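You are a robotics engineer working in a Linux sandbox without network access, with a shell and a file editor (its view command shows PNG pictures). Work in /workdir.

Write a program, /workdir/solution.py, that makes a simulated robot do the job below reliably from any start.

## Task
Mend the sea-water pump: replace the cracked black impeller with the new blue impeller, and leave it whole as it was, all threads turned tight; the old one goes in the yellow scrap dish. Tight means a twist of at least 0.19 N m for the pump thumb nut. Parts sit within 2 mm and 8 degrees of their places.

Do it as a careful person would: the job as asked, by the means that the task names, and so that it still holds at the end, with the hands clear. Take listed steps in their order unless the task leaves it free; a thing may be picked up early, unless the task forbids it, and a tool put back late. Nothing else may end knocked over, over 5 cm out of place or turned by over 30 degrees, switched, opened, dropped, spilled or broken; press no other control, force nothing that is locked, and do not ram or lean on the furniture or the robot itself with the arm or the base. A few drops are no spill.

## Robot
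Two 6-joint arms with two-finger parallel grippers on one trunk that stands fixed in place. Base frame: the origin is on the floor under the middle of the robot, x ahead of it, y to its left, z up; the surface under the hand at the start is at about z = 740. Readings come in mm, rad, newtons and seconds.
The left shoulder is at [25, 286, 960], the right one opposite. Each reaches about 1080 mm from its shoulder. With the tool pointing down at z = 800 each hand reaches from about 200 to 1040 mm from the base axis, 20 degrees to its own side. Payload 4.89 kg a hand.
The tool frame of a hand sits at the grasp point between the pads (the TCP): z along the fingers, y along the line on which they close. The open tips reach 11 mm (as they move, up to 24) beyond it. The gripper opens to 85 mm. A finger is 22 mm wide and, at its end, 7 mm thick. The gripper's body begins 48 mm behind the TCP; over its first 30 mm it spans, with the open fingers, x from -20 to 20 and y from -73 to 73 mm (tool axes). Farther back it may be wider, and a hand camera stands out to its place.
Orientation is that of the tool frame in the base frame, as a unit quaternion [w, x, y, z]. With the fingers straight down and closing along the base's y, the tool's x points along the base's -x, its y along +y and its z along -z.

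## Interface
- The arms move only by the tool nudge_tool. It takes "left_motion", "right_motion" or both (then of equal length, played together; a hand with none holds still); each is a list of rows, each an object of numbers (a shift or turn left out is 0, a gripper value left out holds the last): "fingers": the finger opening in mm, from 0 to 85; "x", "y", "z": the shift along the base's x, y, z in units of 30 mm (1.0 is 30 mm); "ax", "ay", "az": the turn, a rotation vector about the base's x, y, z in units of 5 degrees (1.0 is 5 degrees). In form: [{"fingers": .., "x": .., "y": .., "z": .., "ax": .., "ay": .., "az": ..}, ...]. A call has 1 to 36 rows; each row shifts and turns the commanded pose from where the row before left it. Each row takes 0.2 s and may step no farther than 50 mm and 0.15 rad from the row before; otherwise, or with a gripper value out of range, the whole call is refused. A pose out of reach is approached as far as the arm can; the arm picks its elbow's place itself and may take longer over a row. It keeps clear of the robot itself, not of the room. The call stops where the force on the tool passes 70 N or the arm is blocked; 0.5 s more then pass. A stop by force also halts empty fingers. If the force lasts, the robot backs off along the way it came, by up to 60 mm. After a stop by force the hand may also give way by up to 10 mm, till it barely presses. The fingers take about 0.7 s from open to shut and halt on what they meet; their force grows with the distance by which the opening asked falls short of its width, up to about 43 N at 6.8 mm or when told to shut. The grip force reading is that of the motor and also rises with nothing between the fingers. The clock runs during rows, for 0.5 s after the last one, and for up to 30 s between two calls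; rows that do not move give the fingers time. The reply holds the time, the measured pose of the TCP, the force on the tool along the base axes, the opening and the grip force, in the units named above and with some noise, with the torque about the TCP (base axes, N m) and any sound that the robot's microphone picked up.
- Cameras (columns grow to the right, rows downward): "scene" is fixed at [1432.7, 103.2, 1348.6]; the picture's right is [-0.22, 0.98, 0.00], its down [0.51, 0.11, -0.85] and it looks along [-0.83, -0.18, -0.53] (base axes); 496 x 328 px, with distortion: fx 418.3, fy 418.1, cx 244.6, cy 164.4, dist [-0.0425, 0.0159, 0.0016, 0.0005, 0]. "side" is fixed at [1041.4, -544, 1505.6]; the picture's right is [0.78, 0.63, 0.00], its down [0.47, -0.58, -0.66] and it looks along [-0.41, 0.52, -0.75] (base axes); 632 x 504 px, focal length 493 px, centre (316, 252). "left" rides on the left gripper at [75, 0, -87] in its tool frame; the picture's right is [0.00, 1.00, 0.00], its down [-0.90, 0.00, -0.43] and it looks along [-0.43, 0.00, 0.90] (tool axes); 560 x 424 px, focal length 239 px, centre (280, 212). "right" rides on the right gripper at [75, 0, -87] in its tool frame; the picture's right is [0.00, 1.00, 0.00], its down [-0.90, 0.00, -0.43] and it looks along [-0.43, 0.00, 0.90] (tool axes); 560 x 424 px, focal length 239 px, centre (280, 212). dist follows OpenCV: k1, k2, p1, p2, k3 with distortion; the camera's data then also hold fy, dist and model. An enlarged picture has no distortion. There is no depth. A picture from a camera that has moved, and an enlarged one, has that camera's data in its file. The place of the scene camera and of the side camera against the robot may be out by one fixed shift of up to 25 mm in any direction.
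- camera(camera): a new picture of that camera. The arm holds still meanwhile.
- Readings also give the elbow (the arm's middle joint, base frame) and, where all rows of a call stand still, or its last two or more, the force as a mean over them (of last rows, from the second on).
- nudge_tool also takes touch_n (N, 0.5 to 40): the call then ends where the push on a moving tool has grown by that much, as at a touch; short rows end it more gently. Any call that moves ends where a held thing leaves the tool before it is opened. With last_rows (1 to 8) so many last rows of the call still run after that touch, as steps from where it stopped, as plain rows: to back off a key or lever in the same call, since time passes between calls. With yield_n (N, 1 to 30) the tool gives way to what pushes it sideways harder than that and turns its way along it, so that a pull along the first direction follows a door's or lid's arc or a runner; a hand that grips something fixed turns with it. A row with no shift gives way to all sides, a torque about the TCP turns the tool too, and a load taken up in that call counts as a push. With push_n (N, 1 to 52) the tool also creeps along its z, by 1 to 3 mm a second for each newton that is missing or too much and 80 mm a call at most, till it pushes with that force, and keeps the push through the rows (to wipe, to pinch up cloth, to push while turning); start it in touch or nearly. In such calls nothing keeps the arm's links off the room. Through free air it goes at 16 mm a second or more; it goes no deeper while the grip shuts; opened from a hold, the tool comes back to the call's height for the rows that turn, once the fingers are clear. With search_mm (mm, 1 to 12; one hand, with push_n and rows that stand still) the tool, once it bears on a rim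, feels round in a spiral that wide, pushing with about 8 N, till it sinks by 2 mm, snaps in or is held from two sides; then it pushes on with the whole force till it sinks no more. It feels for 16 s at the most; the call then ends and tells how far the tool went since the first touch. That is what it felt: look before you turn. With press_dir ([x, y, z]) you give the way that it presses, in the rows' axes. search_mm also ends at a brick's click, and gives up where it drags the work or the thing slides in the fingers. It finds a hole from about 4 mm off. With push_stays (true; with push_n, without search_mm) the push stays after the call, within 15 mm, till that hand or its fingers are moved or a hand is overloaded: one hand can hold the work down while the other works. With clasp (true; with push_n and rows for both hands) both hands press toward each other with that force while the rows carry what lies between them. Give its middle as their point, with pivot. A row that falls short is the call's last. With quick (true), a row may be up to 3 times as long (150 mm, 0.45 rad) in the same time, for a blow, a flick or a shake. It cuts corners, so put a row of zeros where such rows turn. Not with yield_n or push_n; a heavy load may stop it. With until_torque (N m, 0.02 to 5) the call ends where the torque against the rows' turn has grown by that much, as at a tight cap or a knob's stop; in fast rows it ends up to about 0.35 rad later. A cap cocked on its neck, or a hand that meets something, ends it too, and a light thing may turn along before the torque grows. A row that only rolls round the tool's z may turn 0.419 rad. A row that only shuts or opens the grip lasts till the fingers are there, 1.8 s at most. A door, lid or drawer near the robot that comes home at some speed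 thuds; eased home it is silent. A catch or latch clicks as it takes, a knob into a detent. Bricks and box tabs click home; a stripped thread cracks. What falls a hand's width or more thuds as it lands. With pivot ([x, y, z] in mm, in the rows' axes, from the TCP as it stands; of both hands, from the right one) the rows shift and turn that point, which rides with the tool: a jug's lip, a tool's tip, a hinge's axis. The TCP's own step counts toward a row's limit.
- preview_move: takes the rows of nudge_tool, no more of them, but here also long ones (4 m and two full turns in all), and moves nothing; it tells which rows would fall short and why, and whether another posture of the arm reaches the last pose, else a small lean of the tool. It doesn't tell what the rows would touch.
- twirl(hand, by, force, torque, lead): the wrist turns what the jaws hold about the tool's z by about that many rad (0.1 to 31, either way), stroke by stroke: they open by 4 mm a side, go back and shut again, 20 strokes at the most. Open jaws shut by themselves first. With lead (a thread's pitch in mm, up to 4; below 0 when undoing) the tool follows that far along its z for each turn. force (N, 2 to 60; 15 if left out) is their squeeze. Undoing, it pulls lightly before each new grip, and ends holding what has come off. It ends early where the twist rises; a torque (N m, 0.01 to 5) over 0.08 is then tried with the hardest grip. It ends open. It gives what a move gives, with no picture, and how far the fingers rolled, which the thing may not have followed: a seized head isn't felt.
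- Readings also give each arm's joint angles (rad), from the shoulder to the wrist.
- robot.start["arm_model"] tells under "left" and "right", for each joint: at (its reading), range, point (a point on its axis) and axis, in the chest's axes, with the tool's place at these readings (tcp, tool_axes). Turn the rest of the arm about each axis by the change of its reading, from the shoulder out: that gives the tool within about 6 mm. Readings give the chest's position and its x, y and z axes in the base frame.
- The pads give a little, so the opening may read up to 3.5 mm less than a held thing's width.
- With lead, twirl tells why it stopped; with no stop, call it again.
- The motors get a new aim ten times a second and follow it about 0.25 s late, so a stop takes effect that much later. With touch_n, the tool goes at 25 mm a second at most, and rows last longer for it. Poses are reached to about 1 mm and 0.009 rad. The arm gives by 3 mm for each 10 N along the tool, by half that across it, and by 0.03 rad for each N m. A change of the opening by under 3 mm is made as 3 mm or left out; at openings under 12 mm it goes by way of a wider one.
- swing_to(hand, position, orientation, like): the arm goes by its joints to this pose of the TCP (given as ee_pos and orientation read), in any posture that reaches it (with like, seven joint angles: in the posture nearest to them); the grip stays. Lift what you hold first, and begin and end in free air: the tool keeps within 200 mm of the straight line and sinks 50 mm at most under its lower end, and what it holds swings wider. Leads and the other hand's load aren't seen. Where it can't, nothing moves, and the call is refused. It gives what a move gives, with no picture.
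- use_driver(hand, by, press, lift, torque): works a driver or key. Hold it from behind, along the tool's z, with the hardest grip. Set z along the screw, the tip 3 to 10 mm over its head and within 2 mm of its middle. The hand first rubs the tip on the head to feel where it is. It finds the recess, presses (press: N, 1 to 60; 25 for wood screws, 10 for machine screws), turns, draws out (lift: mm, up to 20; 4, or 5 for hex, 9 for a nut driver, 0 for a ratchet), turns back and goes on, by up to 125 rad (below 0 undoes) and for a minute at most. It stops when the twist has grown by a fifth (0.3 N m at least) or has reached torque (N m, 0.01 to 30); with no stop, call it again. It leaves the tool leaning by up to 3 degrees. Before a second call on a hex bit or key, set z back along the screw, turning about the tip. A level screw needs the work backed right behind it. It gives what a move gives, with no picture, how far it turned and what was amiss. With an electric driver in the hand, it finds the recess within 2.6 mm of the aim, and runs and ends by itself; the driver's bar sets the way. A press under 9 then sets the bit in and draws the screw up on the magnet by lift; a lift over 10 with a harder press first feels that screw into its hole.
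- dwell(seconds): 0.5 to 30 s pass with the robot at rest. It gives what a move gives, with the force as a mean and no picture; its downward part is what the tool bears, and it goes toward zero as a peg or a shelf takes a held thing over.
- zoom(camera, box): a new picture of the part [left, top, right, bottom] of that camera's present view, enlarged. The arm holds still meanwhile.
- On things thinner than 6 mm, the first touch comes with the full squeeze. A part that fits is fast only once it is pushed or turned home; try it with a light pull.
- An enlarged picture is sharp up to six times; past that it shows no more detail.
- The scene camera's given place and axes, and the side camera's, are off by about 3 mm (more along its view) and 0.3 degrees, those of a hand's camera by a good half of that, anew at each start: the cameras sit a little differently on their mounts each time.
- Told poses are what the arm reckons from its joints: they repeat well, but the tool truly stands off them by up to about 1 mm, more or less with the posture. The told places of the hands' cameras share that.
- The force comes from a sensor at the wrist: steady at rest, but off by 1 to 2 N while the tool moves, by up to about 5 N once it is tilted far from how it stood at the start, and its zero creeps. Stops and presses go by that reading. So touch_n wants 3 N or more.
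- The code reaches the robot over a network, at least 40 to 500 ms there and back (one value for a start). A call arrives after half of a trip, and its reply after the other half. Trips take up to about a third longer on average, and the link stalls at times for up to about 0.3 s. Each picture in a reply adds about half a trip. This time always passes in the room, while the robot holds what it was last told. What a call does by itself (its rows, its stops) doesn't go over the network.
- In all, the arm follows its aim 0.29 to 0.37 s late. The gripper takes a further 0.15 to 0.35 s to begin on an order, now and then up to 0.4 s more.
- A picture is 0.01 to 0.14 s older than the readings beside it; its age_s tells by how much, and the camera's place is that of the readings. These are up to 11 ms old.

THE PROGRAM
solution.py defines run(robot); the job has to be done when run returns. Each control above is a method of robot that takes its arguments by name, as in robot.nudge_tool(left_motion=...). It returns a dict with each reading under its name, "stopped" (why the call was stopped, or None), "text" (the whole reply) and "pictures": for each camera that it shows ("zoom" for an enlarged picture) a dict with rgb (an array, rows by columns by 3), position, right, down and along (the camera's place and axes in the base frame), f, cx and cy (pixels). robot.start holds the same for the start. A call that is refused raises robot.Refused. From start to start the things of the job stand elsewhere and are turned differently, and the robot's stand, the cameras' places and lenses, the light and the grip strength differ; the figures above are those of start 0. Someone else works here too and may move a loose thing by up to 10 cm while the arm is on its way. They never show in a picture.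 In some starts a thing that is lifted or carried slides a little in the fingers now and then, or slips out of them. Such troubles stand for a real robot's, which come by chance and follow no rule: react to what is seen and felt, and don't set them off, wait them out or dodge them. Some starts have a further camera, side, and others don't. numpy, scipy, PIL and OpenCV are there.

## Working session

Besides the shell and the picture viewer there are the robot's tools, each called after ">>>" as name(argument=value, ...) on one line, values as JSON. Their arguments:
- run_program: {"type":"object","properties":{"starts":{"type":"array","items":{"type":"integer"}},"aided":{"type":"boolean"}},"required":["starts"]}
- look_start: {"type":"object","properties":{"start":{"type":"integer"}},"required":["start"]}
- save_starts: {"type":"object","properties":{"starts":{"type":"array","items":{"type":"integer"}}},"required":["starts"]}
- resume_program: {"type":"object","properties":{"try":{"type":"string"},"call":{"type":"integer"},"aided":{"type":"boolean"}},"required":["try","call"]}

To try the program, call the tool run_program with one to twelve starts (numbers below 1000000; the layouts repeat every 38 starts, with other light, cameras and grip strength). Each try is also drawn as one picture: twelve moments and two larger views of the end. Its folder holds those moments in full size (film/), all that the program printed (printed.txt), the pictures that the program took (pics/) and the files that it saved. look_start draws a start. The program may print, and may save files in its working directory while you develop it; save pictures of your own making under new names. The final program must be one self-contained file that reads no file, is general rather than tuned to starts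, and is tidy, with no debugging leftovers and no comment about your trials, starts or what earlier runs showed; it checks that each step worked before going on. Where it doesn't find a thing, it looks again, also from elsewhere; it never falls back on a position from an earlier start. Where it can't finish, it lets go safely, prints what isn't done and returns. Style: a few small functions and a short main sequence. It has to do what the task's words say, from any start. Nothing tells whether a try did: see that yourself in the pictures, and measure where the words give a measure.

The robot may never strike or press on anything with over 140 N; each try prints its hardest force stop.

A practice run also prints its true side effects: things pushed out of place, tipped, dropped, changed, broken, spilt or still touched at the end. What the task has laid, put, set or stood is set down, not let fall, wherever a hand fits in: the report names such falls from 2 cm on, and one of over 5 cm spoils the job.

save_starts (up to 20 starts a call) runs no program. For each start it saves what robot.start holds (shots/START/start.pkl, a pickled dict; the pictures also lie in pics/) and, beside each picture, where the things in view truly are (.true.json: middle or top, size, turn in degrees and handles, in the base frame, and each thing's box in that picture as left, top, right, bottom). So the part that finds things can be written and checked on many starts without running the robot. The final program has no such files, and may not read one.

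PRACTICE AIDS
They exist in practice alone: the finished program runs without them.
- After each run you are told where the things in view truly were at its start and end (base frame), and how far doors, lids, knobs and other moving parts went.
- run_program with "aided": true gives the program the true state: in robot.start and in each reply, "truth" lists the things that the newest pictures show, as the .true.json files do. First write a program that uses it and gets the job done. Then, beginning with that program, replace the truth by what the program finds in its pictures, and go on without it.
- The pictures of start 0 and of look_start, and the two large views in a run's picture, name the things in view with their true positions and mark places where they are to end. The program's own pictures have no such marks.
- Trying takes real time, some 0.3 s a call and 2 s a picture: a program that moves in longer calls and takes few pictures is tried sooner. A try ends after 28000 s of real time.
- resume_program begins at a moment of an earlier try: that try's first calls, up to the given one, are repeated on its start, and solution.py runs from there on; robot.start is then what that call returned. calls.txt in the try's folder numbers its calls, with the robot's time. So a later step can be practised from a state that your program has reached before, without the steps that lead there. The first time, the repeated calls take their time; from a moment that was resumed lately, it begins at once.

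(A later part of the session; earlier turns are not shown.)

```bash
cd /workdir && ls && cat build.sh && cat src/1_parts.py src/2_vision.py
```

```text
__pycache__
a1.py
build.sh
d0.npy
dev.py
e.py
final.py
g1.py
g2.py
g3.py
g4.py
g5.py
g6.py
g7.py
g8.py
g9.py
lg.sh
mont.py
pics
runs
shots
solution.py
src
src_v1
start0
summ.py
v
vis0.py
vt.py
x1.py
cd /workdir; cat src/1_parts.py src/2_vision.py src/3_arm.py src/4_job.py > final.py
if [ "$1" = final ]; then cp final.py solution.py; else cat final.py src/9_dev.py $1 > solution.py; fi
python3 -m py_compile solution.py && wc -l final.py
"""Replace the impeller of the sea-water pump.

One arm takes off the thumb nuts, the cover and the chamber, swaps the impeller
and builds the pump up again. Things are found by fitting their outlines to the
pictures of that arm's hand camera. Lengths are in mm and angles in degrees,
unless said otherwise; a pose is a 4 x 4 matrix in the base frame.
"""
from dataclasses import dataclass, replace
from itertools import chain

import cv2
import numpy as np
from scipy.optimize import least_squares
from scipy.spatial.transform import Rotation


class Trouble(Exception):
    """A step did not work."""


# ---------------------------------------------------------------- geometry

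def pose(x=0.0, y=0.0, z=0.0, yaw=0.0):
    return moved([x, y, z, 0, 0, yaw])


def moved(step):
    """The pose for a shift and a rotation vector."""
    out = np.eye(4)
    out[:3, :3] = Rotation.from_rotvec(step[3:], degrees=True).as_matrix()
    out[:3, 3] = step[:3]
    return out


def place(frame, points):
    return np.asarray(points) @ frame[:3, :3].T + frame[:3, 3]


def yaw_of(frame):
    return np.degrees(np.arctan2(frame[1, 0], frame[0, 0]))


def tilt_of(frame):
    return np.degrees(np.arccos(min(1.0, frame[2, 2])))


def wrap(angle, period=360.0):
    return (angle + period / 2) % period - period / 2


def turned_like(at, yaw, period):
    """The pose turned by whole periods till it is nearest to this yaw."""
    return at @ pose(yaw=period * round(wrap(yaw - yaw_of(at)) / period))


def upright(at, z):
    """The pose stood upright, at this height."""
    return pose(*at[:2, 3], z, yaw_of(at))


def apart(a, b):
    """The level distance between two poses."""
    return np.linalg.norm(a[:2, 3] - b[:2, 3])


# ---------------------------------------------------------------- the parts
# An outline is an array of level edge points: x, y, z and the normal's x, y.

def arc(radius, z, x=0.0, span=(0, 360), step=0.8):
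    count = max(2, int(np.radians(span[1] - span[0]) * radius / step))
    a = np.radians(span[0] + (np.arange(count) + 0.5) * (span[1] - span[0]) / count)
    return np.c_[x + radius * np.cos(a), radius * np.sin(a), np.full(count, z), np.cos(a), np.sin(a)]


def line(start, end, z, step=0.8):
    run = np.subtract(end, start, dtype=float)
    count = max(1, round(np.linalg.norm(run) / step))
    points = start + (np.arange(count)[:, None] + 0.5) / count * run
    normal = np.array([run[1], -run[0]]) / np.linalg.norm(run)
    return np.c_[points, np.full(count, z), np.tile(normal, (count, 1))]


def around(copies, *edges, first=0.0):
    """The edges, repeated evenly round the z axis."""
    edges = np.vstack(edges)
    turns = [pose(yaw=first + 360 * k / copies) for k in range(copies)]
    return np.vstack([np.c_[place(t, edges[:, :3]), edges[:, 3:] @ t[:2, :2].T] for t in turns])


@dataclass(eq=False)
class Part:
    """A kind of thing. Its origin is the middle of its foot."""
    name: str
    outline: np.ndarray
    face: float                 # the height of the face that shows most of the outline
    period: float               # the turn after which it looks the same
    radius: float
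    colour: tuple               # a ring on that face, and the least and most share of blue on it
    hold: np.ndarray = None     # the hand's pose on it
    fingers: tuple = None       # the opening to go round it, the one asked to hold it, and its width
    soft: bool = False


NUT = Part("thumb nut", np.vstack([
    arc(3.3, 15, step=0.3),
    around(24, line((11.66, 0), (12.36, 1.05), 15, 0.6), line((12.36, -1.05), (11.66, 0), 15, 0.6),
           arc(12.41, 15, span=(5.5, 9.5)))]),
    15, 15, 13, (8, 0.25, 0.42), pose(z=27.5), (35, 17, 24.4))
COVER = Part("cover", np.vstack([
    arc(9, 18.85), arc(10.5, 17.35),
    around(3, arc(8, 4.4, 39, (-100, 100)), arc(4.47, 5, 39), arc(3.4, 3.9, 39),
           arc(27.85, 5, span=(20, 100)), first=30)]),
    5, 120, 47, (22, 0, 0.29), pose(z=33), (33, 13, 20.8))
CHAMBER = Part("chamber", np.vstack([
    arc(12.9, 25.4, step=1.2), arc(24.95, 25.9, step=2), arc(26.8, 25.9, step=1.2),
    around(3, arc(8, 25.3, 39, (-100, 100)), arc(4.4, 26, 39), arc(3.4, 24.75, 39),
           arc(28.5, 25.2, span=(20, 100), step=2), first=30)]),
    26, 120, 55, (19, 0, 0.29), pose(0, -9.4, 24.5), (85, 60, 75.6))
VANES = np.vstack([
    arc(7.73, 22),
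    around(6, arc(10.54, 22, span=(11, 49)), arc(2.2, 22, 19.88, (-120, 120), 0.6),
           line((11, -1.5), (17.5, -1.5), 22), line((17.5, 1.5), (11, 1.5), 22))])
OLD_IMPELLER = Part("old impeller", VANES, 22, 60, 22, (9.1, 0, 0.42), pose(z=28.5, yaw=90), (52, 36, 44.1))
NEW_IMPELLER = Part("new impeller", VANES, 22, 60, 22, (9.1, 0.42, 1), pose(z=28, yaw=90), (52, 39, 39), soft=True)
PLATE = Part("pump", around(2, line((94.5, -68), (94.5, 68), 12, 3), line((93, 69.4), (-93, 69.4), 12, 3)),
             12, 180, 118, (62, 0.39, 1))
DISH = Part("scrap dish", around(4, line((55, -42), (55, 42), 25, 2), line((52, -42), (52, 42), 25, 2)),
            25, 90, 75, (30, 0, 0.23))


# ---------------------------------------------------------------- vision

class View:
    """A picture of a hand camera, with the camera's corrected pose."""

    def __init__(self, picture, mount):
        self.rgb = picture["rgb"].astype(np.float32)
        self.f = picture["f"]
        self.centre = np.array([picture["cx"], picture["cy"]]) - 0.5
        self.told = np.eye(4)
        self.told[:3] = np.column_stack([picture[k] for k in ("right", "down", "along", "position")])
        self.camera = self.told @ mount
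        self.slopes, self.grain = slopes(self.rgb)

    def project(self, points, camera=None):
        camera = self.camera if camera is None else camera
        seen = (points - camera[:3, 3]) @ camera[:3, :3]
        return self.centre + self.f * seen[..., :2] / np.maximum(seen[..., 2:], 1)

    def top_view(self, centre, z, half, pixel):
        """The level square round centre as seen from above (rows: y, columns: x), and its points."""
        steps = np.arange(-half, half + pixel / 2, pixel)
        points = np.stack(np.broadcast_arrays(centre[0] + steps, centre[1] + steps[:, None], z), -1)
        shrink = pixel * self.f / np.linalg.norm(self.camera[:3, 3] - [*centre[:2], z])
        smooth = cv2.GaussianBlur(self.rgb, (0, 0), 0.4 * shrink) if shrink > 1 else self.rgb
        return sample(smooth, self.project(points), np.nan), points


def sample(image, pixels, outside=0.0):
    return cv2.remap(image, pixels.astype(np.float32), None, cv2.INTER_LINEAR, borderValue=(outside,) * 4)


def slopes(rgb):
    """The colour gradients along columns and rows, and the size of those that are only grain."""
    smooth = cv2.GaussianBlur(np.sqrt(rgb + 10), (0, 0), 1.0)
    gx, gy = (cv2.Sobel(smooth, cv2.CV_32F, dx, 1 - dx, scale=1 / 8) for dx in (1, 0))
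    grain = np.nanpercentile(np.sqrt((gx ** 2 + gy ** 2).sum(-1)), 30)
    return (np.nan_to_num(gx), np.nan_to_num(gy)), max(grain, 0.01)


def candidates(view, part, z, centre, radius, count):
    """The poses, with the foot at z and within radius of centre, where the part's face matches best."""
    pixel = max(part.radius / 60, min(radius / 100, part.radius / 14), 0.4)
    face = part.outline[abs(part.outline[:, 2] - part.face) < 1.5]
    half = int(np.abs(face[:, :2]).max() * 1.42 / pixel) + 2
    top, points = view.top_view(centre, z + part.face, radius + half * pixel, pixel)
    if np.isnan(top).mean() > 0.98:
        return []
    (gx, gy), grain = slopes(top)
    power = (gx ** 2 + gy ** 2).sum(-1) + (4 * grain) ** 2
    field = np.dstack([(gx ** 2 - gy ** 2).sum(-1) / power, 2 * (gx * gy).sum(-1) / power])
    yaws = np.arange(0, part.period, np.degrees(2 * pixel / part.radius))
    scores = []
    for yaw in yaws:
        edges = around(1, face, first=yaw)
        columns, rows = np.round(edges[:, :2] / pixel).astype(int).T + half
        stencil = np.zeros((2 * half + 1, 2 * half + 1, 2), np.float32)
        nx, ny = edges[:, 3:].T
        np.add.at(stencil, (rows, columns), np.c_[nx ** 2 - ny ** 2, 2 * nx * ny])
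        scores.append(cv2.matchTemplate(field, stencil, cv2.TM_CCORR))
    best, turn = np.max(scores, 0), yaws[np.argmax(scores, 0)]
    points = points[half:-half, half:-half]
    found = []
    for _ in range(count):
        peak = np.unravel_index(best.argmax(), best.shape)
        found.append(pose(*points[peak][:2], z, turn[peak]))
        best[np.linalg.norm(points - points[peak], axis=-1) < 3 * pixel + 1] = -np.inf
    return found


def edges_near(view, part, at, reach):
    """For each outline point: its normal in the picture, the nearest edge along it, and that edge's weight."""
    points = part.outline[:, :3]
    pixels = view.project(place(at, points))
    along = view.project(place(at, points + part.outline[:, [4, 3, 2]] * [-0.1, 0.1, 0])) - pixels
    along /= np.linalg.norm(along, axis=1, keepdims=True)
    normal = along[:, ::-1] * [1, -1]
    steps = np.arange(-np.ceil(2 * reach) - 1, np.ceil(2 * reach) + 2) / 2
    gx, gy = (sample(g, pixels[:, None] + steps[:, None] * normal[:, None]) for g in view.slopes)
    across, lengthwise = (np.linalg.norm(gx * d[:, :1, None] + gy * d[:, 1:, None], axis=-1) for d in (normal, along))
    before, here, after = across[:, :-2], across[:, 1:-1], across[:, 2:]
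    clear = np.maximum(here - 1.5 * lengthwise[:, 1:-1], 0) * (here >= before) * (here > after)
    weight = clear ** 2 / (clear ** 2 + (2.5 * view.grain) ** 2)
    peak = np.arange(len(points)), (weight * clear ** 0.3 * np.exp(-(steps[1:-1] / reach) ** 2)).argmax(1)
    shift = (before - after)[peak] / np.minimum((before - 2 * here + after)[peak], -1e-9) / 4
    return normal, pixels + (steps[1:-1][peak[1]] + np.clip(shift, -0.3, 0.3))[:, None] * normal, weight[peak]


def fit(view, part, guess, spread):
    """Move the guess till the outline lies on the picture's edges; gives the pose and the share that does.

    spread tells how far the guess may be off in each of its shifts and turns; 0 holds one fixed.
    """
    def pixels(step):
        return view.project(place(guess @ moved(step), part.outline[:, :3]))

    per_mm = view.f / np.linalg.norm(guess[:3, 3] - view.camera[:3, 3])
    step, prior = np.zeros(6), np.diag(1 / np.maximum(spread, 1e-4) ** 2)
    for reach in (max(1.5, part.radius / 25), max(1.1, part.radius / 50), 1.1, 0.8, 0.6, 0.4, 0.4):
        reach = max(reach * per_mm, 1 + reach)
        normal, edge, weight = edges_near(view, part, guess @ moved(step), reach)
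        here = pixels(step)
        rates = np.column_stack([((pixels(step + 0.01 * unit) - here) * normal).sum(1) / 0.01 for unit in np.eye(6)])
        start, gap = step, ((edge - here) * normal).sum(1)
        for _ in range(6):
            miss = gap - rates @ (step - start)
            trust = weight * 100 / len(gap) / (miss ** 2 + (0.3 * reach) ** 2)
            step = step + np.linalg.solve(rates.T * trust @ rates + prior, rates.T @ (trust * miss) - prior @ step)
    at = guess @ moved(step)
    _, edge, weight = edges_near(view, part, at, reach)
    return at, float(np.mean(weight * (np.linalg.norm(edge - pixels(step), axis=1) < 0.6 * reach)))


def blue_share(rgb):
    return rgb[..., 2] / (rgb.sum(-1) + 1)


def has_colour(view, part, at):
    ring, least, most = part.colour
    shares = blue_share(sample(view.rgb, view.project(place(at, arc(ring, part.face)[:, :3]))[None], np.nan))
    return np.mean((shares >= least) & (shares <= most)) > 0.4


LEVEL = (3, 3, 0, 0, 0, 5)
UPRIGHT = (3, 3, 3, 0, 0, 5)
GRIPPED = (2, 2, 1, 1.5, 1.5, 3)


def match(view, part, levels, centre, radius, spread=LEVEL):
    """The best fit of the part, standing at one of the levels near centre, and the share of it that shows."""
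    fits = [fit(view, part, guess, spread) for z in levels for guess in candidates(view, part, z, centre, radius, 4)]
    fits = [(at, share) for at, share in fits if has_colour(view, part, at)]
    return max(fits, key=lambda found: found[1], default=(None, 0.0))
```

```bash
cd /workdir && cat src/3_arm.py src/9_dev.py
```

```text
# ---------------------------------------------------------------- the arm

FLIP = moved([0, 0, 0, 0, 180, 0])      # from the tool's frame to the hand's, whose z points up
WRIST_RANGE = 160                       # either way
WRIST_OFFSET = 133                      # of the hand from the plane of its arm, inwards
FINEST = np.array([1.15] * 3 + [0.52] * 3)      # the smallest shifts and turns that the arm makes


def roll(angle, step=23.5):
    """Rows that turn the hand about its axis; above 0 is the way that undoes a nut."""
    count = int(np.ceil(abs(angle) / step))
    return [{"az": float(angle / count / 5)} for _ in range(count)]


def gap(start, end):
    """The shift and the rotation vector from one pose to another, in the base's axes."""
    turn = Rotation.from_matrix(end[:3, :3] @ start[:3, :3].T)
    return np.r_[end[:3, 3] - start[:3, 3], turn.as_rotvec(degrees=True)]


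def shifted(at, step):
    """The pose after a shift and a turn on the spot, in the base's axes."""
    out = moved(step) @ at
    out[:3, 3] = at[:3, 3] + step[:3]
    return out


class Arm:
    """One arm, used with the fingers pointing down."""
    KEYS = ("x", "y", "z", "ax", "ay", "az")
    UNITS = np.array([30, 30, 30, 5, 5, 5])

    def __init__(self, robot, side):
        self.robot, self.side = robot, side
        self.reply = dict(robot.start)
        self.base = np.array(robot.start["arm_model"][side]["point"][0][:2])
        self.aim = self.hand            # the commanded pose
        self.dropped = False            # whether what it held has slipped out
        self.mount = np.eye(4)          # the correction to the camera's told pose
        self.whole = View(robot.start["pictures"][side], self.mount)
        self.camera = np.linalg.inv(self.hand) @ self.whole.told

    def read(self, name):
        return self.reply[f"{self.side}_{name}"]

    @property
    def hand(self):
        tool = pose(*self.read("ee_pos"))
        tool[:3, :3] = Rotation.from_quat(np.roll(self.read("orientation"), -1)).as_matrix()
        return tool @ FLIP

    def distance(self, points):
        return np.linalg.norm(np.asarray(points)[..., :2] - self.base, axis=-1)

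    def heading(self, at):
        """The hand's yaw at this place with the wrist in the middle of its range."""
        x, y = at[:2, 3] - self.base
        return np.degrees(np.arctan2(y, x) + np.sign(self.base[1]) * np.arcsin(WRIST_OFFSET / np.hypot(x, y)))

    def wrist(self, at):
        return wrap(yaw_of(at) - self.heading(at))

    def play(self, rows, **options):
        """Run the rows; tells whether a touch or a twist that the options ask for stopped them."""
        self.reply.update(self.robot.nudge_tool(**{f"{self.side}_motion": rows}, **options))
        stop = self.reply["stopped"] or ""
        for row in rows:
            self.aim = shifted(self.aim, self.UNITS * [row.get(key, 0) for key in self.KEYS])
        if stop or "out of reach" in self.reply["text"]:
            self.aim = self.hand
        if "left the tool" in stop:
            self.dropped = True
            raise Trouble("a part slipped out of the fingers")
        if stop and not options:
            raise Trouble("the hand met something on its way")
        return bool(stop)

    def move(self, target, step=45, fingers=None, **options):
        """Go straight to the target, in rows of about this step; a large turn is made first, on the spot."""
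        turn = self.heading(target) + self.wrist(target) - self.heading(self.aim) - self.wrist(self.aim)
        rows = roll(turn if abs(turn) > 45 else 0)
        way = gap(self.aim @ pose(yaw=turn if rows else 0), target)
        count = min(int(max(np.linalg.norm(way[:3]) / step, np.linalg.norm(way[3:]) / 8)) + 1, 36 - len(rows))
        rows += [dict(zip(self.KEYS, (way / self.UNITS / count).tolist()))] * count
        if fingers is not None:
            rows[0] = {**rows[0], "fingers": fingers}
        return self.play(rows, **options)

    def trim(self, target):
        """Take note of what the hand is off a target that it went to, so that later moves make up for it."""
        self.aim = shifted(target, np.round(gap(target, self.hand) / FINEST / 1.1) * FINEST)

    def rise(self, z, step=45, **options):
        """Go straight up to this height, if the hand is lower."""
        return self.aim[2, 3] < z - 2 and self.move(upright(self.aim, z), step, **options)

    def grip(self, opening):
        self.play([{"fingers": opening}])
        self.dropped = False

    def holds(self, part):
        return not self.dropped and abs(self.read("width") - part.fingers[2]) < 2.5

    def look(self, at=None, radius=0.0):
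        """A picture of the hand's camera, enlarged to the circle of this radius round a point if one is given."""
        if at is None:
            self.reply.update(self.robot.camera(camera=self.side))
            return View(self.reply["pictures"][self.side], self.mount)
        pixels = self.whole.project(arc(radius, 0)[:, :3] + at, self.hand @ self.camera)
        size = np.array(self.whole.rgb.shape[1::-1])
        half = size / 2 * np.clip((np.ptp(pixels, axis=0) / size).max(), 1 / 6, 0.95)
        middle = np.clip((pixels.max(0) + pixels.min(0)) / 2, half, size - half)
        self.reply.update(self.robot.zoom(camera=self.side, box=np.r_[middle - half, middle + half].round(1).tolist()))
        return View(self.reply["pictures"]["zoom"], self.mount)



# ================= development logging (not part of the final program)
import time as _t, functools as _f, traceback as _tb, builtins as _b, pickle as _pk
np.set_printoptions(precision=2,suppress=True,linewidth=200)
_log=open('log.txt','w'); _S=dict(d=0,n=0,t=0,truth={})
def _L(*a): _log.write(f"{_S['n']:4d} {_S['t']:6.1f} "+' '*_S['d']+' '.join(map(str,a))+'\n'); _log.flush()
def _d(x):
    if isinstance(x,np.ndarray) and x.shape==(4,4): return f"<{x[0,3]:.1f} {x[1,3]:.1f} {x[2,3]:.1f} y{yaw_of(x):.1f}"+(f" t{tilt_of(x):.1f}>" if tilt_of(x)>.05 else ">")
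    if isinstance(x,Item): return x.part.name+(str(_S['job'].nuts.index(x)) if x.part is NUT else '')
    if isinstance(x,Part): return x.name
    if isinstance(x,(float,np.floating)): return f"{x:.2f}"
    if isinstance(x,(tuple,list)): return '('+' '.join(map(_d,x))+')'
    if isinstance(x,(View,Job,Arm)): return ''
    if callable(x): return x.__name__
    return str(x)
def _wrapm(cls,name):
    fn=getattr(cls,name)
    @_f.wraps(fn)
    def g(self,*a,**k):
        _S['job']=self; (name in _QUIET[:-3]) or _L('>',name,*map(_d,a)); _S['d']+=1
        try: r=fn(self,*a,**k)
        finally: _S['d']-=1
        ex=''
        if name in('find_pump','calibrate','slide_pump'): ex='pump '+_d(self.pump)
        if name=='calibrate': ex+=f" mount {gap(np.eye(4),self.arm.mount)}"
        if name in('check_hold','pick_up') and self.load: ex='held '+_d(self.load.held)
        if name not in _QUIET or ex: _L('<',name,_d(r),ex)
        if name in('attempt','pick_up'):
            try: _pk.dump(_state(self),open(f"state_{_S['n']}.pkl",'wb'))
            except Exception as e: _L('nostate',e)
        return r
    setattr(cls,name,g)
_QUIET=('find_pump','free_hand','release','lift_clear','attempt','go_round_nut','lay_aside')
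def _items(j): return j.nuts+[j.cover,j.chamber,j.old,j.new]
def _state(j):
    return dict(side=j.arm.side,mount=j.arm.mount,aim=j.arm.aim,pump=j.pump,home=j.home,dish=j.dish,load=_items(j).index(j.load) if j.load else None,
        items=[(i.on_pump,i.at,i.spot,i.held) for i in _items(j)])
def _restore(j,path):
    s=_pk.load(open(path,'rb')); j.arms.sort(key=lambda a:a.side!=s['side']); j.arm=j.arms[0]
    j.arm.mount,j.arm.aim,j.pump,j.home,j.dish=s['mount'],s['aim'],s['pump'],s['home'],s['dish']
    for i,v in zip(_items(j),s['items']): i.on_pump,i.at,i.spot,i.held=v
    j.load=None if s['load'] is None else _items(j)[s['load']]
for _n,_v in list(vars(Job).items()):
    if callable(_v) and not isinstance(_v,staticmethod) and not _n.startswith('_') and _n not in ('travel','over_nut','sightings','see','see_nuts','seated'): _wrapm(Job,_n)
_match=match
def match(view,part,levels,centre,radius,*a,**k):
    t=_t.process_time(); r=_match(view,part,levels,centre,radius,*a,**k); _L('match',part.name,'r',round(radius),_d(r),f'{_t.process_time()-t:.1f}s'); return r
_fit=fit
def fit(view,part,guess,spread):
    r=_fit(view,part,guess,spread)
    if spread is GRIPPED: _L('fit',_d(guess),_d(r),gap(guess,r[0]))
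    return r
class _Robot:
    def __init__(s,r): s._r=r; s.start=r.start; s.Refused=r.Refused; s.tr(r.start)
    def tr(s,r):
        for t in r.get('truth',[]) or []:
            if 'centre' not in t: continue
            old=_S['truth'].setdefault(t['name'],[]); key=(*map(int,t['centre']),int(t['yaw']),int(t['tilt']))
            if not any(np.abs(np.subtract(key[:3],o[:3])).max()<1.5 and abs(wrap(key[3]-o[3]))<3 and abs(key[4]-o[4])<2 for o in old[-(6 if 'nut' in t['name'] else 1):]):
                old.append(key); _L('   TRUE',t['name'],key)
    def __getattr__(s,name):
        fn=getattr(s._r,name)
        def g(**k):
            r=fn(**k); _S['n']+=1; _S['t']=r.get('time_s',_S['t'])
            if name not in('camera','zoom'):
                h='left' if 'left_motion' in k or k.get('hand')=='left' else 'right'; rows=k.get(h+'_motion',[])
                fs=[x['fingers'] for x in rows if 'fingers' in x]; opt={a:b for a,b in k.items() if 'motion' not in a}
                q=r[h+'_orientation']; R=Rotation.from_quat(np.roll(q,-1)).as_matrix()@FLIP[:3,:3]
                extra=[l[:70] for l in r['text'].split('\n') if l and not l.startswith(('left_','right_','chest','time_s','left joints','right joints','truth','stopped'))]
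                _L('.',h[0],len(rows),fs or '',opt or '',np.array(r[h+'_ee_pos']).round(1).tolist(),f"y{np.degrees(np.arctan2(R[1,0],R[0,0])):.1f} F{r[h+'_ft_force']} T{r[h+'_ft_torque'][2]} w{r[h+'_width']} g{r[h+'_grasp_force']}",'STOP '+r['stopped'].split('): ')[-1][:40] if r['stopped'] else 'e'+str((np.array(r[h+'_ee_pos'])-_S['aim'][:3,3]).round(1).tolist()).replace(' ','')+f" s{_S['step']:.0f}" if name=='nudge_tool' else '',extra or '')
            s.tr(r); return r
        return g
_run=run
def print(*a): _L(*a); _b.print(*a)
def run(robot):
    try: _run(_Robot(robot))
    except Exception: _L(_tb.format_exc()); _b.print(_tb.format_exc()[-400:])
def _job(robot,run,call):
    """a Job as it was after that call of that run"""
    now=robot.start; n=int(run.split('start')[1].split('_')[0])
    robot.start=_pk.load(open(f'/workdir/shots/{n}/start.pkl','rb'))
    j=Job(robot); robot.start=now
    for a in j.arms: a.reply.update(now); a.aim=a.hand
    _restore(j,f'/workdir/runs/{run}/state_{call}.pkl'); _S['job']=j; _S['n']=call
    return j
_play=Arm.play
def _play2(self,rows,**o):
    aim=self.aim
    for row in rows: aim=shifted(aim,self.UNITS*[row.get(k,0) for k in self.KEYS])
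    _S['aim']=aim; _S['step']=max(np.linalg.norm([30*r.get(k,0) for k in 'xyz']) for r in rows)
    return _play(self,rows,**o)
Arm.play=_play2
```

```bash
cd /workdir && cat src/4_job.py
```

```text
# ---------------------------------------------------------------- the job

TABLE, MAT, PLATE_TOP, DISH_FLOOR = 740.0, 749.0, 761.0, 753.0
CLEAR = 890.0           # the hand's height at which what it holds clears the pump
REACH = 896.0           # from the arm's base, at that height
STUDS = (150, 270, 30)  # their directions from the pump's axis
STUD_CIRCLE = 39.0
NUT_TURNS = 6.2         # from the start of the thread to the seat, at 1 mm a turn
TWIST = 0.3             # N m; the nuts are turned this tight
SEEN = 0.4              # the share of an outline that has to show
LOOKOUTS = ((-130, 30, 1030), (-290, 0, 1030), (-130, 70, 920), (-130, 0, 920), (-40, 90, 920),
            (-260, 70, 920), (-260, 0, 920), (-20, 0, 960), (-130, 30, 1130))    # x and y are from the pump


@dataclass(eq=False)
class Item:
    """One loose part of the pump."""
    part: Part
    seat: np.ndarray            # its place, in the pump's frame
    entry: float                # how far over that it first meets the studs or the shaft
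    aside: tuple                # where, from the pump, it is best laid down
    on_pump: bool = True
    at: np.ndarray = None       # where it last lay
    spot: np.ndarray = None     # where there is room for it
    held: np.ndarray = None     # its pose in the hand

    def hand_for(self, goal, lift=0.0):
        """The upright pose of the hand that holds the item this far over the goal."""
        hand = pose(yaw=yaw_of(goal) - yaw_of(self.held))
        return pose(*goal[:3, 3] + [0, 0, lift] - place(hand, self.held[:3, 3])) @ hand


class Job:
    """The steps of the repair, and what is known of the things."""

    def __init__(self, robot):
        self.arms = [Arm(robot, "right"), Arm(robot, "left")]
        self.pump = None        # its pose: on the mat, under its axis
        self.home = None        # where it stood, if it had to be pulled closer
        self.dish = None
        self.load = None        # the item that is being carried
        self.nuts = [Item(NUT, pose(yaw=angle) @ pose(STUD_CIRCLE, 0, 77, -angle), 11, (-30, 125)) for angle in STUDS]
        self.cover = Item(COVER, pose(z=72), 16, (-160, 130))
        self.chamber = Item(CHAMBER, pose(z=46), 42, (-170, 20))
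        self.old = Item(OLD_IMPELLER, pose(z=46), 22, (-130, 90))
        self.new = Item(NEW_IMPELLER, pose(z=46), 22, (-130, 90), on_pump=False)

    # ------------------------------------------------------------ getting about

    def travel(self, target, fingers=85, step=45):
        """Go to the target, crossing at a height that clears the pump; empty fingers open on the way."""
        arm, fingers = self.arm, None if self.load else fingers
        if apart(arm.aim, target) > 3:
            arm.rise(CLEAR, step)
            if target[2, 3] < CLEAR:
                arm.move(upright(target, CLEAR), step, fingers)
        arm.move(target, step, fingers)

    @staticmethod
    def stand_aside(arm):
        arm.rise(1100)
        arm.move(pose(420, arm.base[1] * 1.15, 1100))

    # ------------------------------------------------------------ finding things

    def sightings(self, part, levels):
        """Look round from one place after another, and give each pose where the part may be."""
        x, y = (750, -40) if self.pump is None else self.pump[:2, 3]
        for dx, dy, z in LOOKOUTS:
            self.travel(pose(x + dx, y + dy, z))
            view = self.arm.look()
            at, share = match(view, part, levels, view.camera[:2, 3] + [0.2 * (z - MAT), 0], z - MAT - 20)
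            if share > (1.3 if part is PLATE else 0.7) * SEEN and at[1, 3] > y - 135:     # short of the leaflet
                yield at

    def see(self, part, near, levels, radius, spread):
        """The part's pose in an enlarged picture from where the hand is, or None."""
        view = self.arm.look(place(near, [0, 0, part.face]), part.radius + min(radius, 10))
        at, share = match(view, part, levels, near[:2, 3], radius, spread)
        return at if share > SEEN else None

    def find(self, part, last, levels):
        """The pose of a part that stands on one of the levels: where it last was, or wherever it is now."""
        for guess in chain([] if last is None else [last], self.sightings(part, levels)):
            for _ in range(3):
                self.travel(pose(*guess[:2, 3] + [20, 0], CLEAR), step=30 if self.load else 45)
                at = self.see(part, guess, levels, 20, LEVEL)
                if at is None:
                    break
                if apart(at, guess) < 4:
                    return turned_like(at, 0 if last is None else yaw_of(last), part.period)
                guess = at
        raise Trouble(f"the {part.name} is not to be found")

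    def find_pump(self):
        self.pump = self.find(PLATE, self.pump, [MAT])

    def lift_off_seat(self, item):
        """How far over its seat the item is, if it is on its studs or shaft; else None."""
        if item.on_pump:
            self.find_pump()
            seat = self.pump @ item.seat
            at = self.see(item.part, seat, [seat[2, 3], seat[2, 3] + 6], 6, UPRIGHT)
            if at is not None and apart(at, seat) < 3:
                return at[2, 3] - seat[2, 3]
        return None

    def seated(self, item):
        lift = self.lift_off_seat(item)
        return lift is not None and lift < 2

    def free_spot(self, item):
        """A free spot on the mat for the item, away from the leaflet."""
        self.travel(pose(*self.pump[:2, 3] + LOOKOUTS[0][:2], LOOKOUTS[0][2]))
        top, points = self.arm.look().top_view(self.pump[:2, 3], MAT, 330, 3)
        offset = points[..., :2] - self.pump[:2, 3]
        away = np.linalg.norm(offset, axis=-1)
        mat = np.nanmedian(top[(away > 120) & (away < 140)], axis=0)
        free = (np.abs(blue_share(top) - blue_share(mat)) < 0.05) & (top.sum(-1) > 0.4 * mat.sum())
        free = cv2.medianBlur(free.astype(np.uint8), 3)
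        for nut in self.nuts:       # these are as grey as the mat
            if nut.at is not None and not nut.on_pump:
                free[np.linalg.norm(points[..., :2] - nut.at[:2, 3], axis=-1) < NUT.radius] = 0
        room = 3 * cv2.distanceTransform(free, cv2.DIST_L2, 5) - item.part.radius
        bother = np.linalg.norm(offset - item.aside, axis=-1) + 20 * np.maximum(24 - room, 0)
        bother += 10 * np.maximum(-20 - offset[..., 1], 0)
        bother[(self.arm.distance(points) > REACH - 20) | (away < 120)] = np.inf
        best = np.unravel_index(bother.argmin(), room.shape)
        if room[best] < 5:
            raise Trouble(f"there is no room to lay down the {item.part.name}")
        return pose(*points[best], yaw_of(self.pump))

    # ------------------------------------------------------------ setting up

    def choose_arm(self):
        """Find the pump, take the nearer arm, and put the other out of the way."""
        self.stand_aside(self.arms[1])
        self.pump = next(self.sightings(PLATE, [MAT]), None)
        if self.pump is None:
            raise Trouble("the pump is not to be found")
        self.pump = turned_like(self.pump, 0, 180)
        self.arms.sort(key=lambda arm: arm.distance(self.pump[:3, 3]))
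        if self.arms[0] is not self.arm:
            self.stand_aside(self.arm)

    def see_nuts(self):
        """A picture of the closed pump, and the pixels of the middles of its nuts' tops."""
        view = self.arm.look(place(self.pump, [0, 0, 92]), 62)
        for pump in (self.pump, self.pump @ pose(yaw=180)):
            seats = [pump @ nut.seat for nut in self.nuts]
            found = [match(view, NUT, [seat[2, 3]], seat[:2, 3], 12, UPRIGHT) for seat in seats]
            if min(share for _, share in found) > SEEN:
                self.pump = pump
                return view, view.project(np.array([place(at, [0, 0, NUT.face]) for at, _ in found]))
        raise Trouble("the thumb nuts are not to be seen")

    def calibrate(self):
        """Work out how the camera sits on the hand, from pictures of the nuts with the wrist turned three ways."""
        self.find_pump()
        sights = []
        for yaw in (100, -100, 0):
            self.travel(pose(*self.pump[:2, 3], CLEAR, yaw))
            sights.append(self.see_nuts())
        tops = np.array([place(nut.seat, [0, 0, NUT.face]) for nut in self.nuts])

        def misses(values):
            nuts = place(self.pump @ pose(*values[6:8], 0, values[8]), tops)
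            pixels = [view.project(nuts, view.told @ moved(values[:6])) - seen for view, seen in sights]
            return np.r_[np.ravel(pixels) / 0.4, values[:6] / [2, 2, 2, 0.2, 0.2, 0.2]]

        best = least_squares(misses, np.zeros(9))
        if np.abs(best.fun).max() > 8:
            raise Trouble("the pictures of the pump do not agree")
        self.arm.mount = moved(best.x[:6])

    def pull_within_reach(self):
        """Slide the pump a little closer if its far nut is too far."""
        self.find_pump()
        excess = max(self.arm.distance((self.pump @ nut.seat)[:3, 3]) for nut in self.nuts) - REACH
        if excess > 3:
            self.home = self.pump if self.home is None else self.home
            way = self.arm.base - self.pump[:2, 3]
            self.slide_pump(self.pump[:2, 3] - [excess * np.linalg.norm(way) / abs(way[0]), 0])

    def slide_pump(self, goal):
        """Slide the closed pump over the mat, holding it across its nearest nut and its knob."""
        arm = self.arm
        for _ in range(4):
            way = goal - self.pump[:2, 3]
            if np.linalg.norm(way) < 3:
                return
            angle = min(STUDS, key=lambda stud: np.cos(np.radians(stud + yaw_of(self.pump))))
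            hold = turned_like(self.pump @ pose(yaw=angle) @ pose(20.4, 0, 100, 90), 0, 180)
            self.travel(upright(hold, CLEAR), 70)
            if arm.move(hold, 5, touch_n=8):
                raise Trouble("the fingers do not go round the pump")
            arm.grip(50)
            arm.move(pose(*way * (1 + 7 / np.linalg.norm(way))) @ hold, 3)      # the arm gives by some 7 mm
            arm.move(pose(*(arm.hand - hold)[:2, 3]) @ hold, 3)
            arm.grip(70)
            self.pump = pose(*(arm.hand - hold)[:2, 3]) @ self.pump
            self.find_pump()
        raise Trouble("the pump does not slide")

    # ------------------------------------------------------------ handling parts

    def grasp(self, item, at):
        """Close the fingers on the item where it stands."""
        part, arm = item.part, self.arm
        hold = turned_like(at @ part.hold, arm.heading(at), 180)
        self.travel(pose(z=30) @ hold, part.fingers[0])
        arm.trim(pose(z=30) @ hold)
        if arm.move(hold, 5, touch_n=6):
            raise Trouble(f"the fingers do not go round the {part.name}")
        arm.grip(part.fingers[1])
        item.held = np.linalg.inv(arm.hand) @ at
        item.held[1, 3] = (np.linalg.inv(hold) @ at)[1, 3]      # the fingers centre it

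    def pick_up(self, item):
        """Find the item, on the pump or off it, take it and lift it clear."""
        arm, part, lift = self.arm, item.part, self.lift_off_seat(item)
        if lift is None:
            item.on_pump = False
            item.at = self.find(part, item.at, [MAT, PLATE_TOP, TABLE])
            self.grasp(item, turned_like(item.at, -yaw_of(part.hold), 360 if part is COVER else part.period)
                       if part is not CHAMBER else item.at)
        elif part is NUT:
            self.unscrew(item, lift)
        else:
            self.grasp(item, pose(z=lift) @ self.pump @ item.seat)
        if not arm.holds(part):
            raise Trouble(f"the {part.name} is not in the fingers")
        self.load = item
        self.lift_clear()

    def lift_clear(self):
        """Lift the load: gently, as long as it may be on the studs or the shaft."""
        arm, item = self.arm, self.load
        if item.on_pump and arm.rise(min(arm.aim[2, 3] + item.entry + 3, CLEAR), 5, touch_n=30):
            self.load = None
            raise Trouble(f"the {item.part.name} sticks")
        arm.rise(CLEAR, 25)
        item.on_pump = False

    def lower(self, goal, depth, force):
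        """Lower the load onto the goal, or by depth below it, till it bears; gives how far over the goal it is."""
        self.arm.move(self.load.hand_for(goal, -depth), 2, touch_n=force)
        return self.arm.hand[2, 3] - self.load.hand_for(goal)[2, 3]

    def release(self):
        """Open the fingers and take them away upwards."""
        self.arm.grip(self.load.part.fingers[0])
        self.load = None
        self.arm.rise(CLEAR, 20)

    def set_down(self, goal):
        """Stand the load on a level."""
        arm, item = self.arm, self.load
        goal = turned_like(goal, yaw_of(item.held), 360 if item.part in (COVER, CHAMBER) else item.part.period)
        self.travel(item.hand_for(goal, 35), step=30)
        if not arm.holds(item.part):
            raise Trouble(f"the {item.part.name} is no longer in the fingers")
        if arm.move(item.hand_for(goal, 10), 5, touch_n=5):
            item.spot = None
            raise Trouble(f"something is in the way of the {item.part.name}")
        self.lower(goal, 0 if item.part.soft else 10, 4)
        item.at = goal
        self.release()

    def lay_aside(self):
        item = self.load
        if item.spot is None:
            item.spot = self.free_spot(item)
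        self.set_down(item.spot)

    def free_hand(self):
        """Begin afresh: lay down what the hand holds, or note where it lost it, and lift the hand clear."""
        arm, item = self.arm, self.load
        if item and arm.holds(item.part):
            self.lift_clear()
            self.lay_aside()
        elif item:
            item.at = upright(arm.hand @ item.held, MAT)
            item.on_pump = apart(item.at, self.pump @ item.seat) < 15
            self.release()
        elif arm.aim[2, 3] < CLEAR - 2:
            arm.grip(min(arm.read("width") + 8, 85))
            arm.rise(CLEAR, 20)

    def check_hold(self):
        """Measure how the load sits in the fingers."""
        item, hand = self.load, self.arm.hand
        part, guess = item.part, hand @ item.held
        if part.soft:
            squash = (self.arm.read("width") - 0.4) / OLD_IMPELLER.fingers[2]
            part = replace(part, outline=part.outline * [squash, 1, 1, 1, 1])
        view = self.arm.look(place(guess, [0, 0, part.face]), part.radius + 6)
        at, share = fit(view, part, guess, GRIPPED)
        if part.soft:       # the size at which it shows tells little of its distance
            ray = place(guess, [0, 0, part.face]) - view.camera[:3, 3]
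            at[:3, 3] -= ray * (ray @ (at - guess)[:3, 3]) / (ray @ ray)
        slide = np.abs(gap(guess, at))
        if share < SEEN or slide[:3].max() > (1.2 if part.soft else 2.5) or slide[3:].max() > 3:
            raise Trouble(f"the {part.name} has slid in the fingers")
        item.held = np.linalg.inv(hand) @ at

    def install(self):
        """Put the load on its studs or shaft."""
        arm, item, part = self.arm, self.load, self.load.part
        self.find_pump()
        seat = turned_like(self.pump @ item.seat, arm.heading(self.pump) + yaw_of(item.held),
                           {NUT: NUT.period, NEW_IMPELLER: 180}.get(part, 360))
        self.travel(item.hand_for(seat, item.entry + 12), step=20)
        self.check_hold()
        for lift in (item.entry + 7, item.entry + 3):
            arm.move(item.hand_for(seat, lift))
            arm.trim(item.hand_for(seat, lift))
        item.on_pump = True
        goal = pose(z=NUT_TURNS - 1) @ seat if part is NUT else seat
        depth = 0 if part.soft else 3
        left = self.lower(goal, depth, 4)
        if 2.5 < left < item.entry - 3 and part is not NUT:
            self.check_hold()
            left = self.lower(goal, depth, 15)
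        if left > 2.5:
            raise Trouble(f"the {part.name} does not go on")
        if part is NUT:
            self.screw_on(seat)
        else:
            self.release()

    # ------------------------------------------------------------ the nuts

    def over_nut(self, seat, wrist):
        """The hand's pose on a nut at which the turning fingers clear the knob."""
        at = pose(*seat[:2, 3], seat[2, 3] + 33)
        return at @ pose(yaw=self.arm.heading(at) + wrist)

    def go_round_nut(self, hold):
        self.travel(pose(z=20) @ hold, 31)
        self.arm.trim(pose(z=20) @ hold)
        if self.arm.move(hold, 4, touch_n=6):
            raise Trouble("the fingers do not go round the thumb nut")

    def unscrew(self, nut, lift):
        """Turn the nut off, pulling lightly, and end with it in the fingers."""
        arm, seat = self.arm, self.pump @ nut.seat
        hold = self.over_nut(seat, -WRIST_RANGE)
        self.go_round_nut(hold)
        for stroke in range(11):
            unloaded = arm.read("ft_force")[2]
            arm.play([{"fingers": 17}, {"z": 0.08}] + roll(2 * WRIST_RANGE))
            if not arm.holds(NUT):
                break
            if stroke >= NUT_TURNS - lift - 1.5 and arm.read("ft_force")[2] > unloaded - 2.5:
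                nut.held = np.linalg.inv(arm.hand) @ pose(*arm.hand[:2, 3], seat[2, 3] + NUT_TURNS + 1, yaw_of(arm.hand))
                if not arm.rise(hold[2, 3] + 8, 1.5, touch_n=5):
                    return
                arm.move(pose(z=2.4) @ self.over_nut(seat, WRIST_RANGE), 3)
            arm.play([{"fingers": 31}, {"z": -0.08}] + roll(-2 * WRIST_RANGE))
        raise Trouble("the thumb nut does not come off")

    def screw_on(self, seat):
        """Run the nut that is held on its stud down to its seat, with a light grip."""
        arm = self.arm
        turned = arm.wrist(arm.aim) + WRIST_RANGE
        arm.play([{"z": -0.03}] + roll(-turned) + [{"fingers": 31}])
        self.load = None
        while turned < 360 * (NUT_TURNS + 1):
            arm.move(self.over_nut(seat, WRIST_RANGE))
            resists = arm.play([{"fingers": 22}] + roll(-2 * WRIST_RANGE), until_torque=0.13)
            arm.grip(31)
            turned += max(WRIST_RANGE - arm.wrist(arm.aim), 90)
            if resists and turned > 360 * (NUT_TURNS - 0.8):
                break
        arm.rise(CLEAR, 20)

    # ------------------------------------------------------------ the steps

    def take_off(self, item):
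        item.spot = self.free_spot(item)
        self.pick_up(item)
        self.lay_aside()
        item.at = self.find(item.part, item.at, [MAT])

    def in_dish(self, item):
        self.dish = self.find(DISH, self.dish, [MAT, TABLE])
        if item.on_pump:
            return False
        floor = pose(z=DISH_FLOOR - MAT) @ self.dish
        view = self.arm.look(floor[:3, 3], DISH.radius)
        return match(view, item.part, [floor[2, 3]], floor[:2, 3], 32)[1] > SEEN

    def scrap(self, item):
        if not self.in_dish(item):
            self.pick_up(item)
            self.dish = self.find(DISH, self.dish, [MAT, TABLE])
            self.set_down(pose(z=DISH_FLOOR - MAT) @ self.dish)
            if not self.in_dish(item):
                raise Trouble(f"the {item.part.name} is not in the dish")

    def put_on(self, item):
        if not self.seated(item):
            self.pick_up(item)
            self.install()
            if not self.seated(item):
                raise Trouble(f"the {item.part.name} is not on its seat")

    def tighten(self, nut):
        """Turn a nut with the hardest grip till its twist has twice reached what is wanted."""
        arm = self.arm
        self.find_pump()
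        seat = self.pump @ nut.seat
        across = yaw_of(self.pump) + np.degrees(np.arctan2(nut.seat[1, 3], nut.seat[0, 3]))
        hold = turned_like(pose(*seat[:2, 3], seat[2, 3] + 29, across), arm.heading(seat), 180) @ pose(yaw=35)
        self.go_round_nut(hold)
        reached = 0
        for _ in range(10):
            arm.grip(0)
            reached += arm.holds(NUT) and arm.play(roll(-70, 3.5), until_torque=TWIST)
            arm.grip(31)
            if reached == 2:
                break
            arm.move(hold)
        if not self.seated(nut) or reached < 2:
            raise Trouble("the thumb nut is not tight")

    def put_pump_back(self):
        """Slide the pump back if it was pulled closer, and go over the nut that it was held by."""
        if self.home is not None:
            self.find_pump()
            self.slide_pump(self.home[:2, 3])
            self.tighten(min(self.nuts, key=lambda nut: (self.pump @ nut.seat)[0, 3]))

    def withdraw(self):
        self.travel(pose(*self.arm.aim[:2, 3] - [200, 0], 1030))

    def attempt(self, step, *items):
        """Do a step, beginning it afresh where it goes wrong; tells whether it got done."""
        for _ in range(6):
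            try:
                self.free_hand()
                step(*items)
                return True
            except (Trouble, self.arm.robot.Refused) as trouble:
                print(f"Trouble: {trouble}.")
        return False


def run(robot):
    job = Job(robot)
    casing = job.nuts + [job.cover, job.chamber]
    steps = [("find the pump", job.choose_arm),
             ("measure the pump", job.calibrate),
             ("bring the pump within reach", job.pull_within_reach),
             *((f"take off the {item.part.name}", job.take_off, item) for item in casing),
             ("scrap the old impeller", job.scrap, job.old),
             *((f"put on the {item.part.name}", job.put_on, item) for item in [job.new] + casing[::-1]),
             *(("tighten the thumb nut", job.tighten, nut) for nut in job.nuts),
             ("put the pump back", job.put_pump_back),
             ("see that the old impeller is in the dish", job.scrap, job.old)]
    while steps and job.attempt(*steps[0][1:]):
        del steps[0]
    job.attempt(job.withdraw)
    print("Not done: " + ", ".join(step[0] for step in steps) + "." if steps else "The pump is mended.")
```

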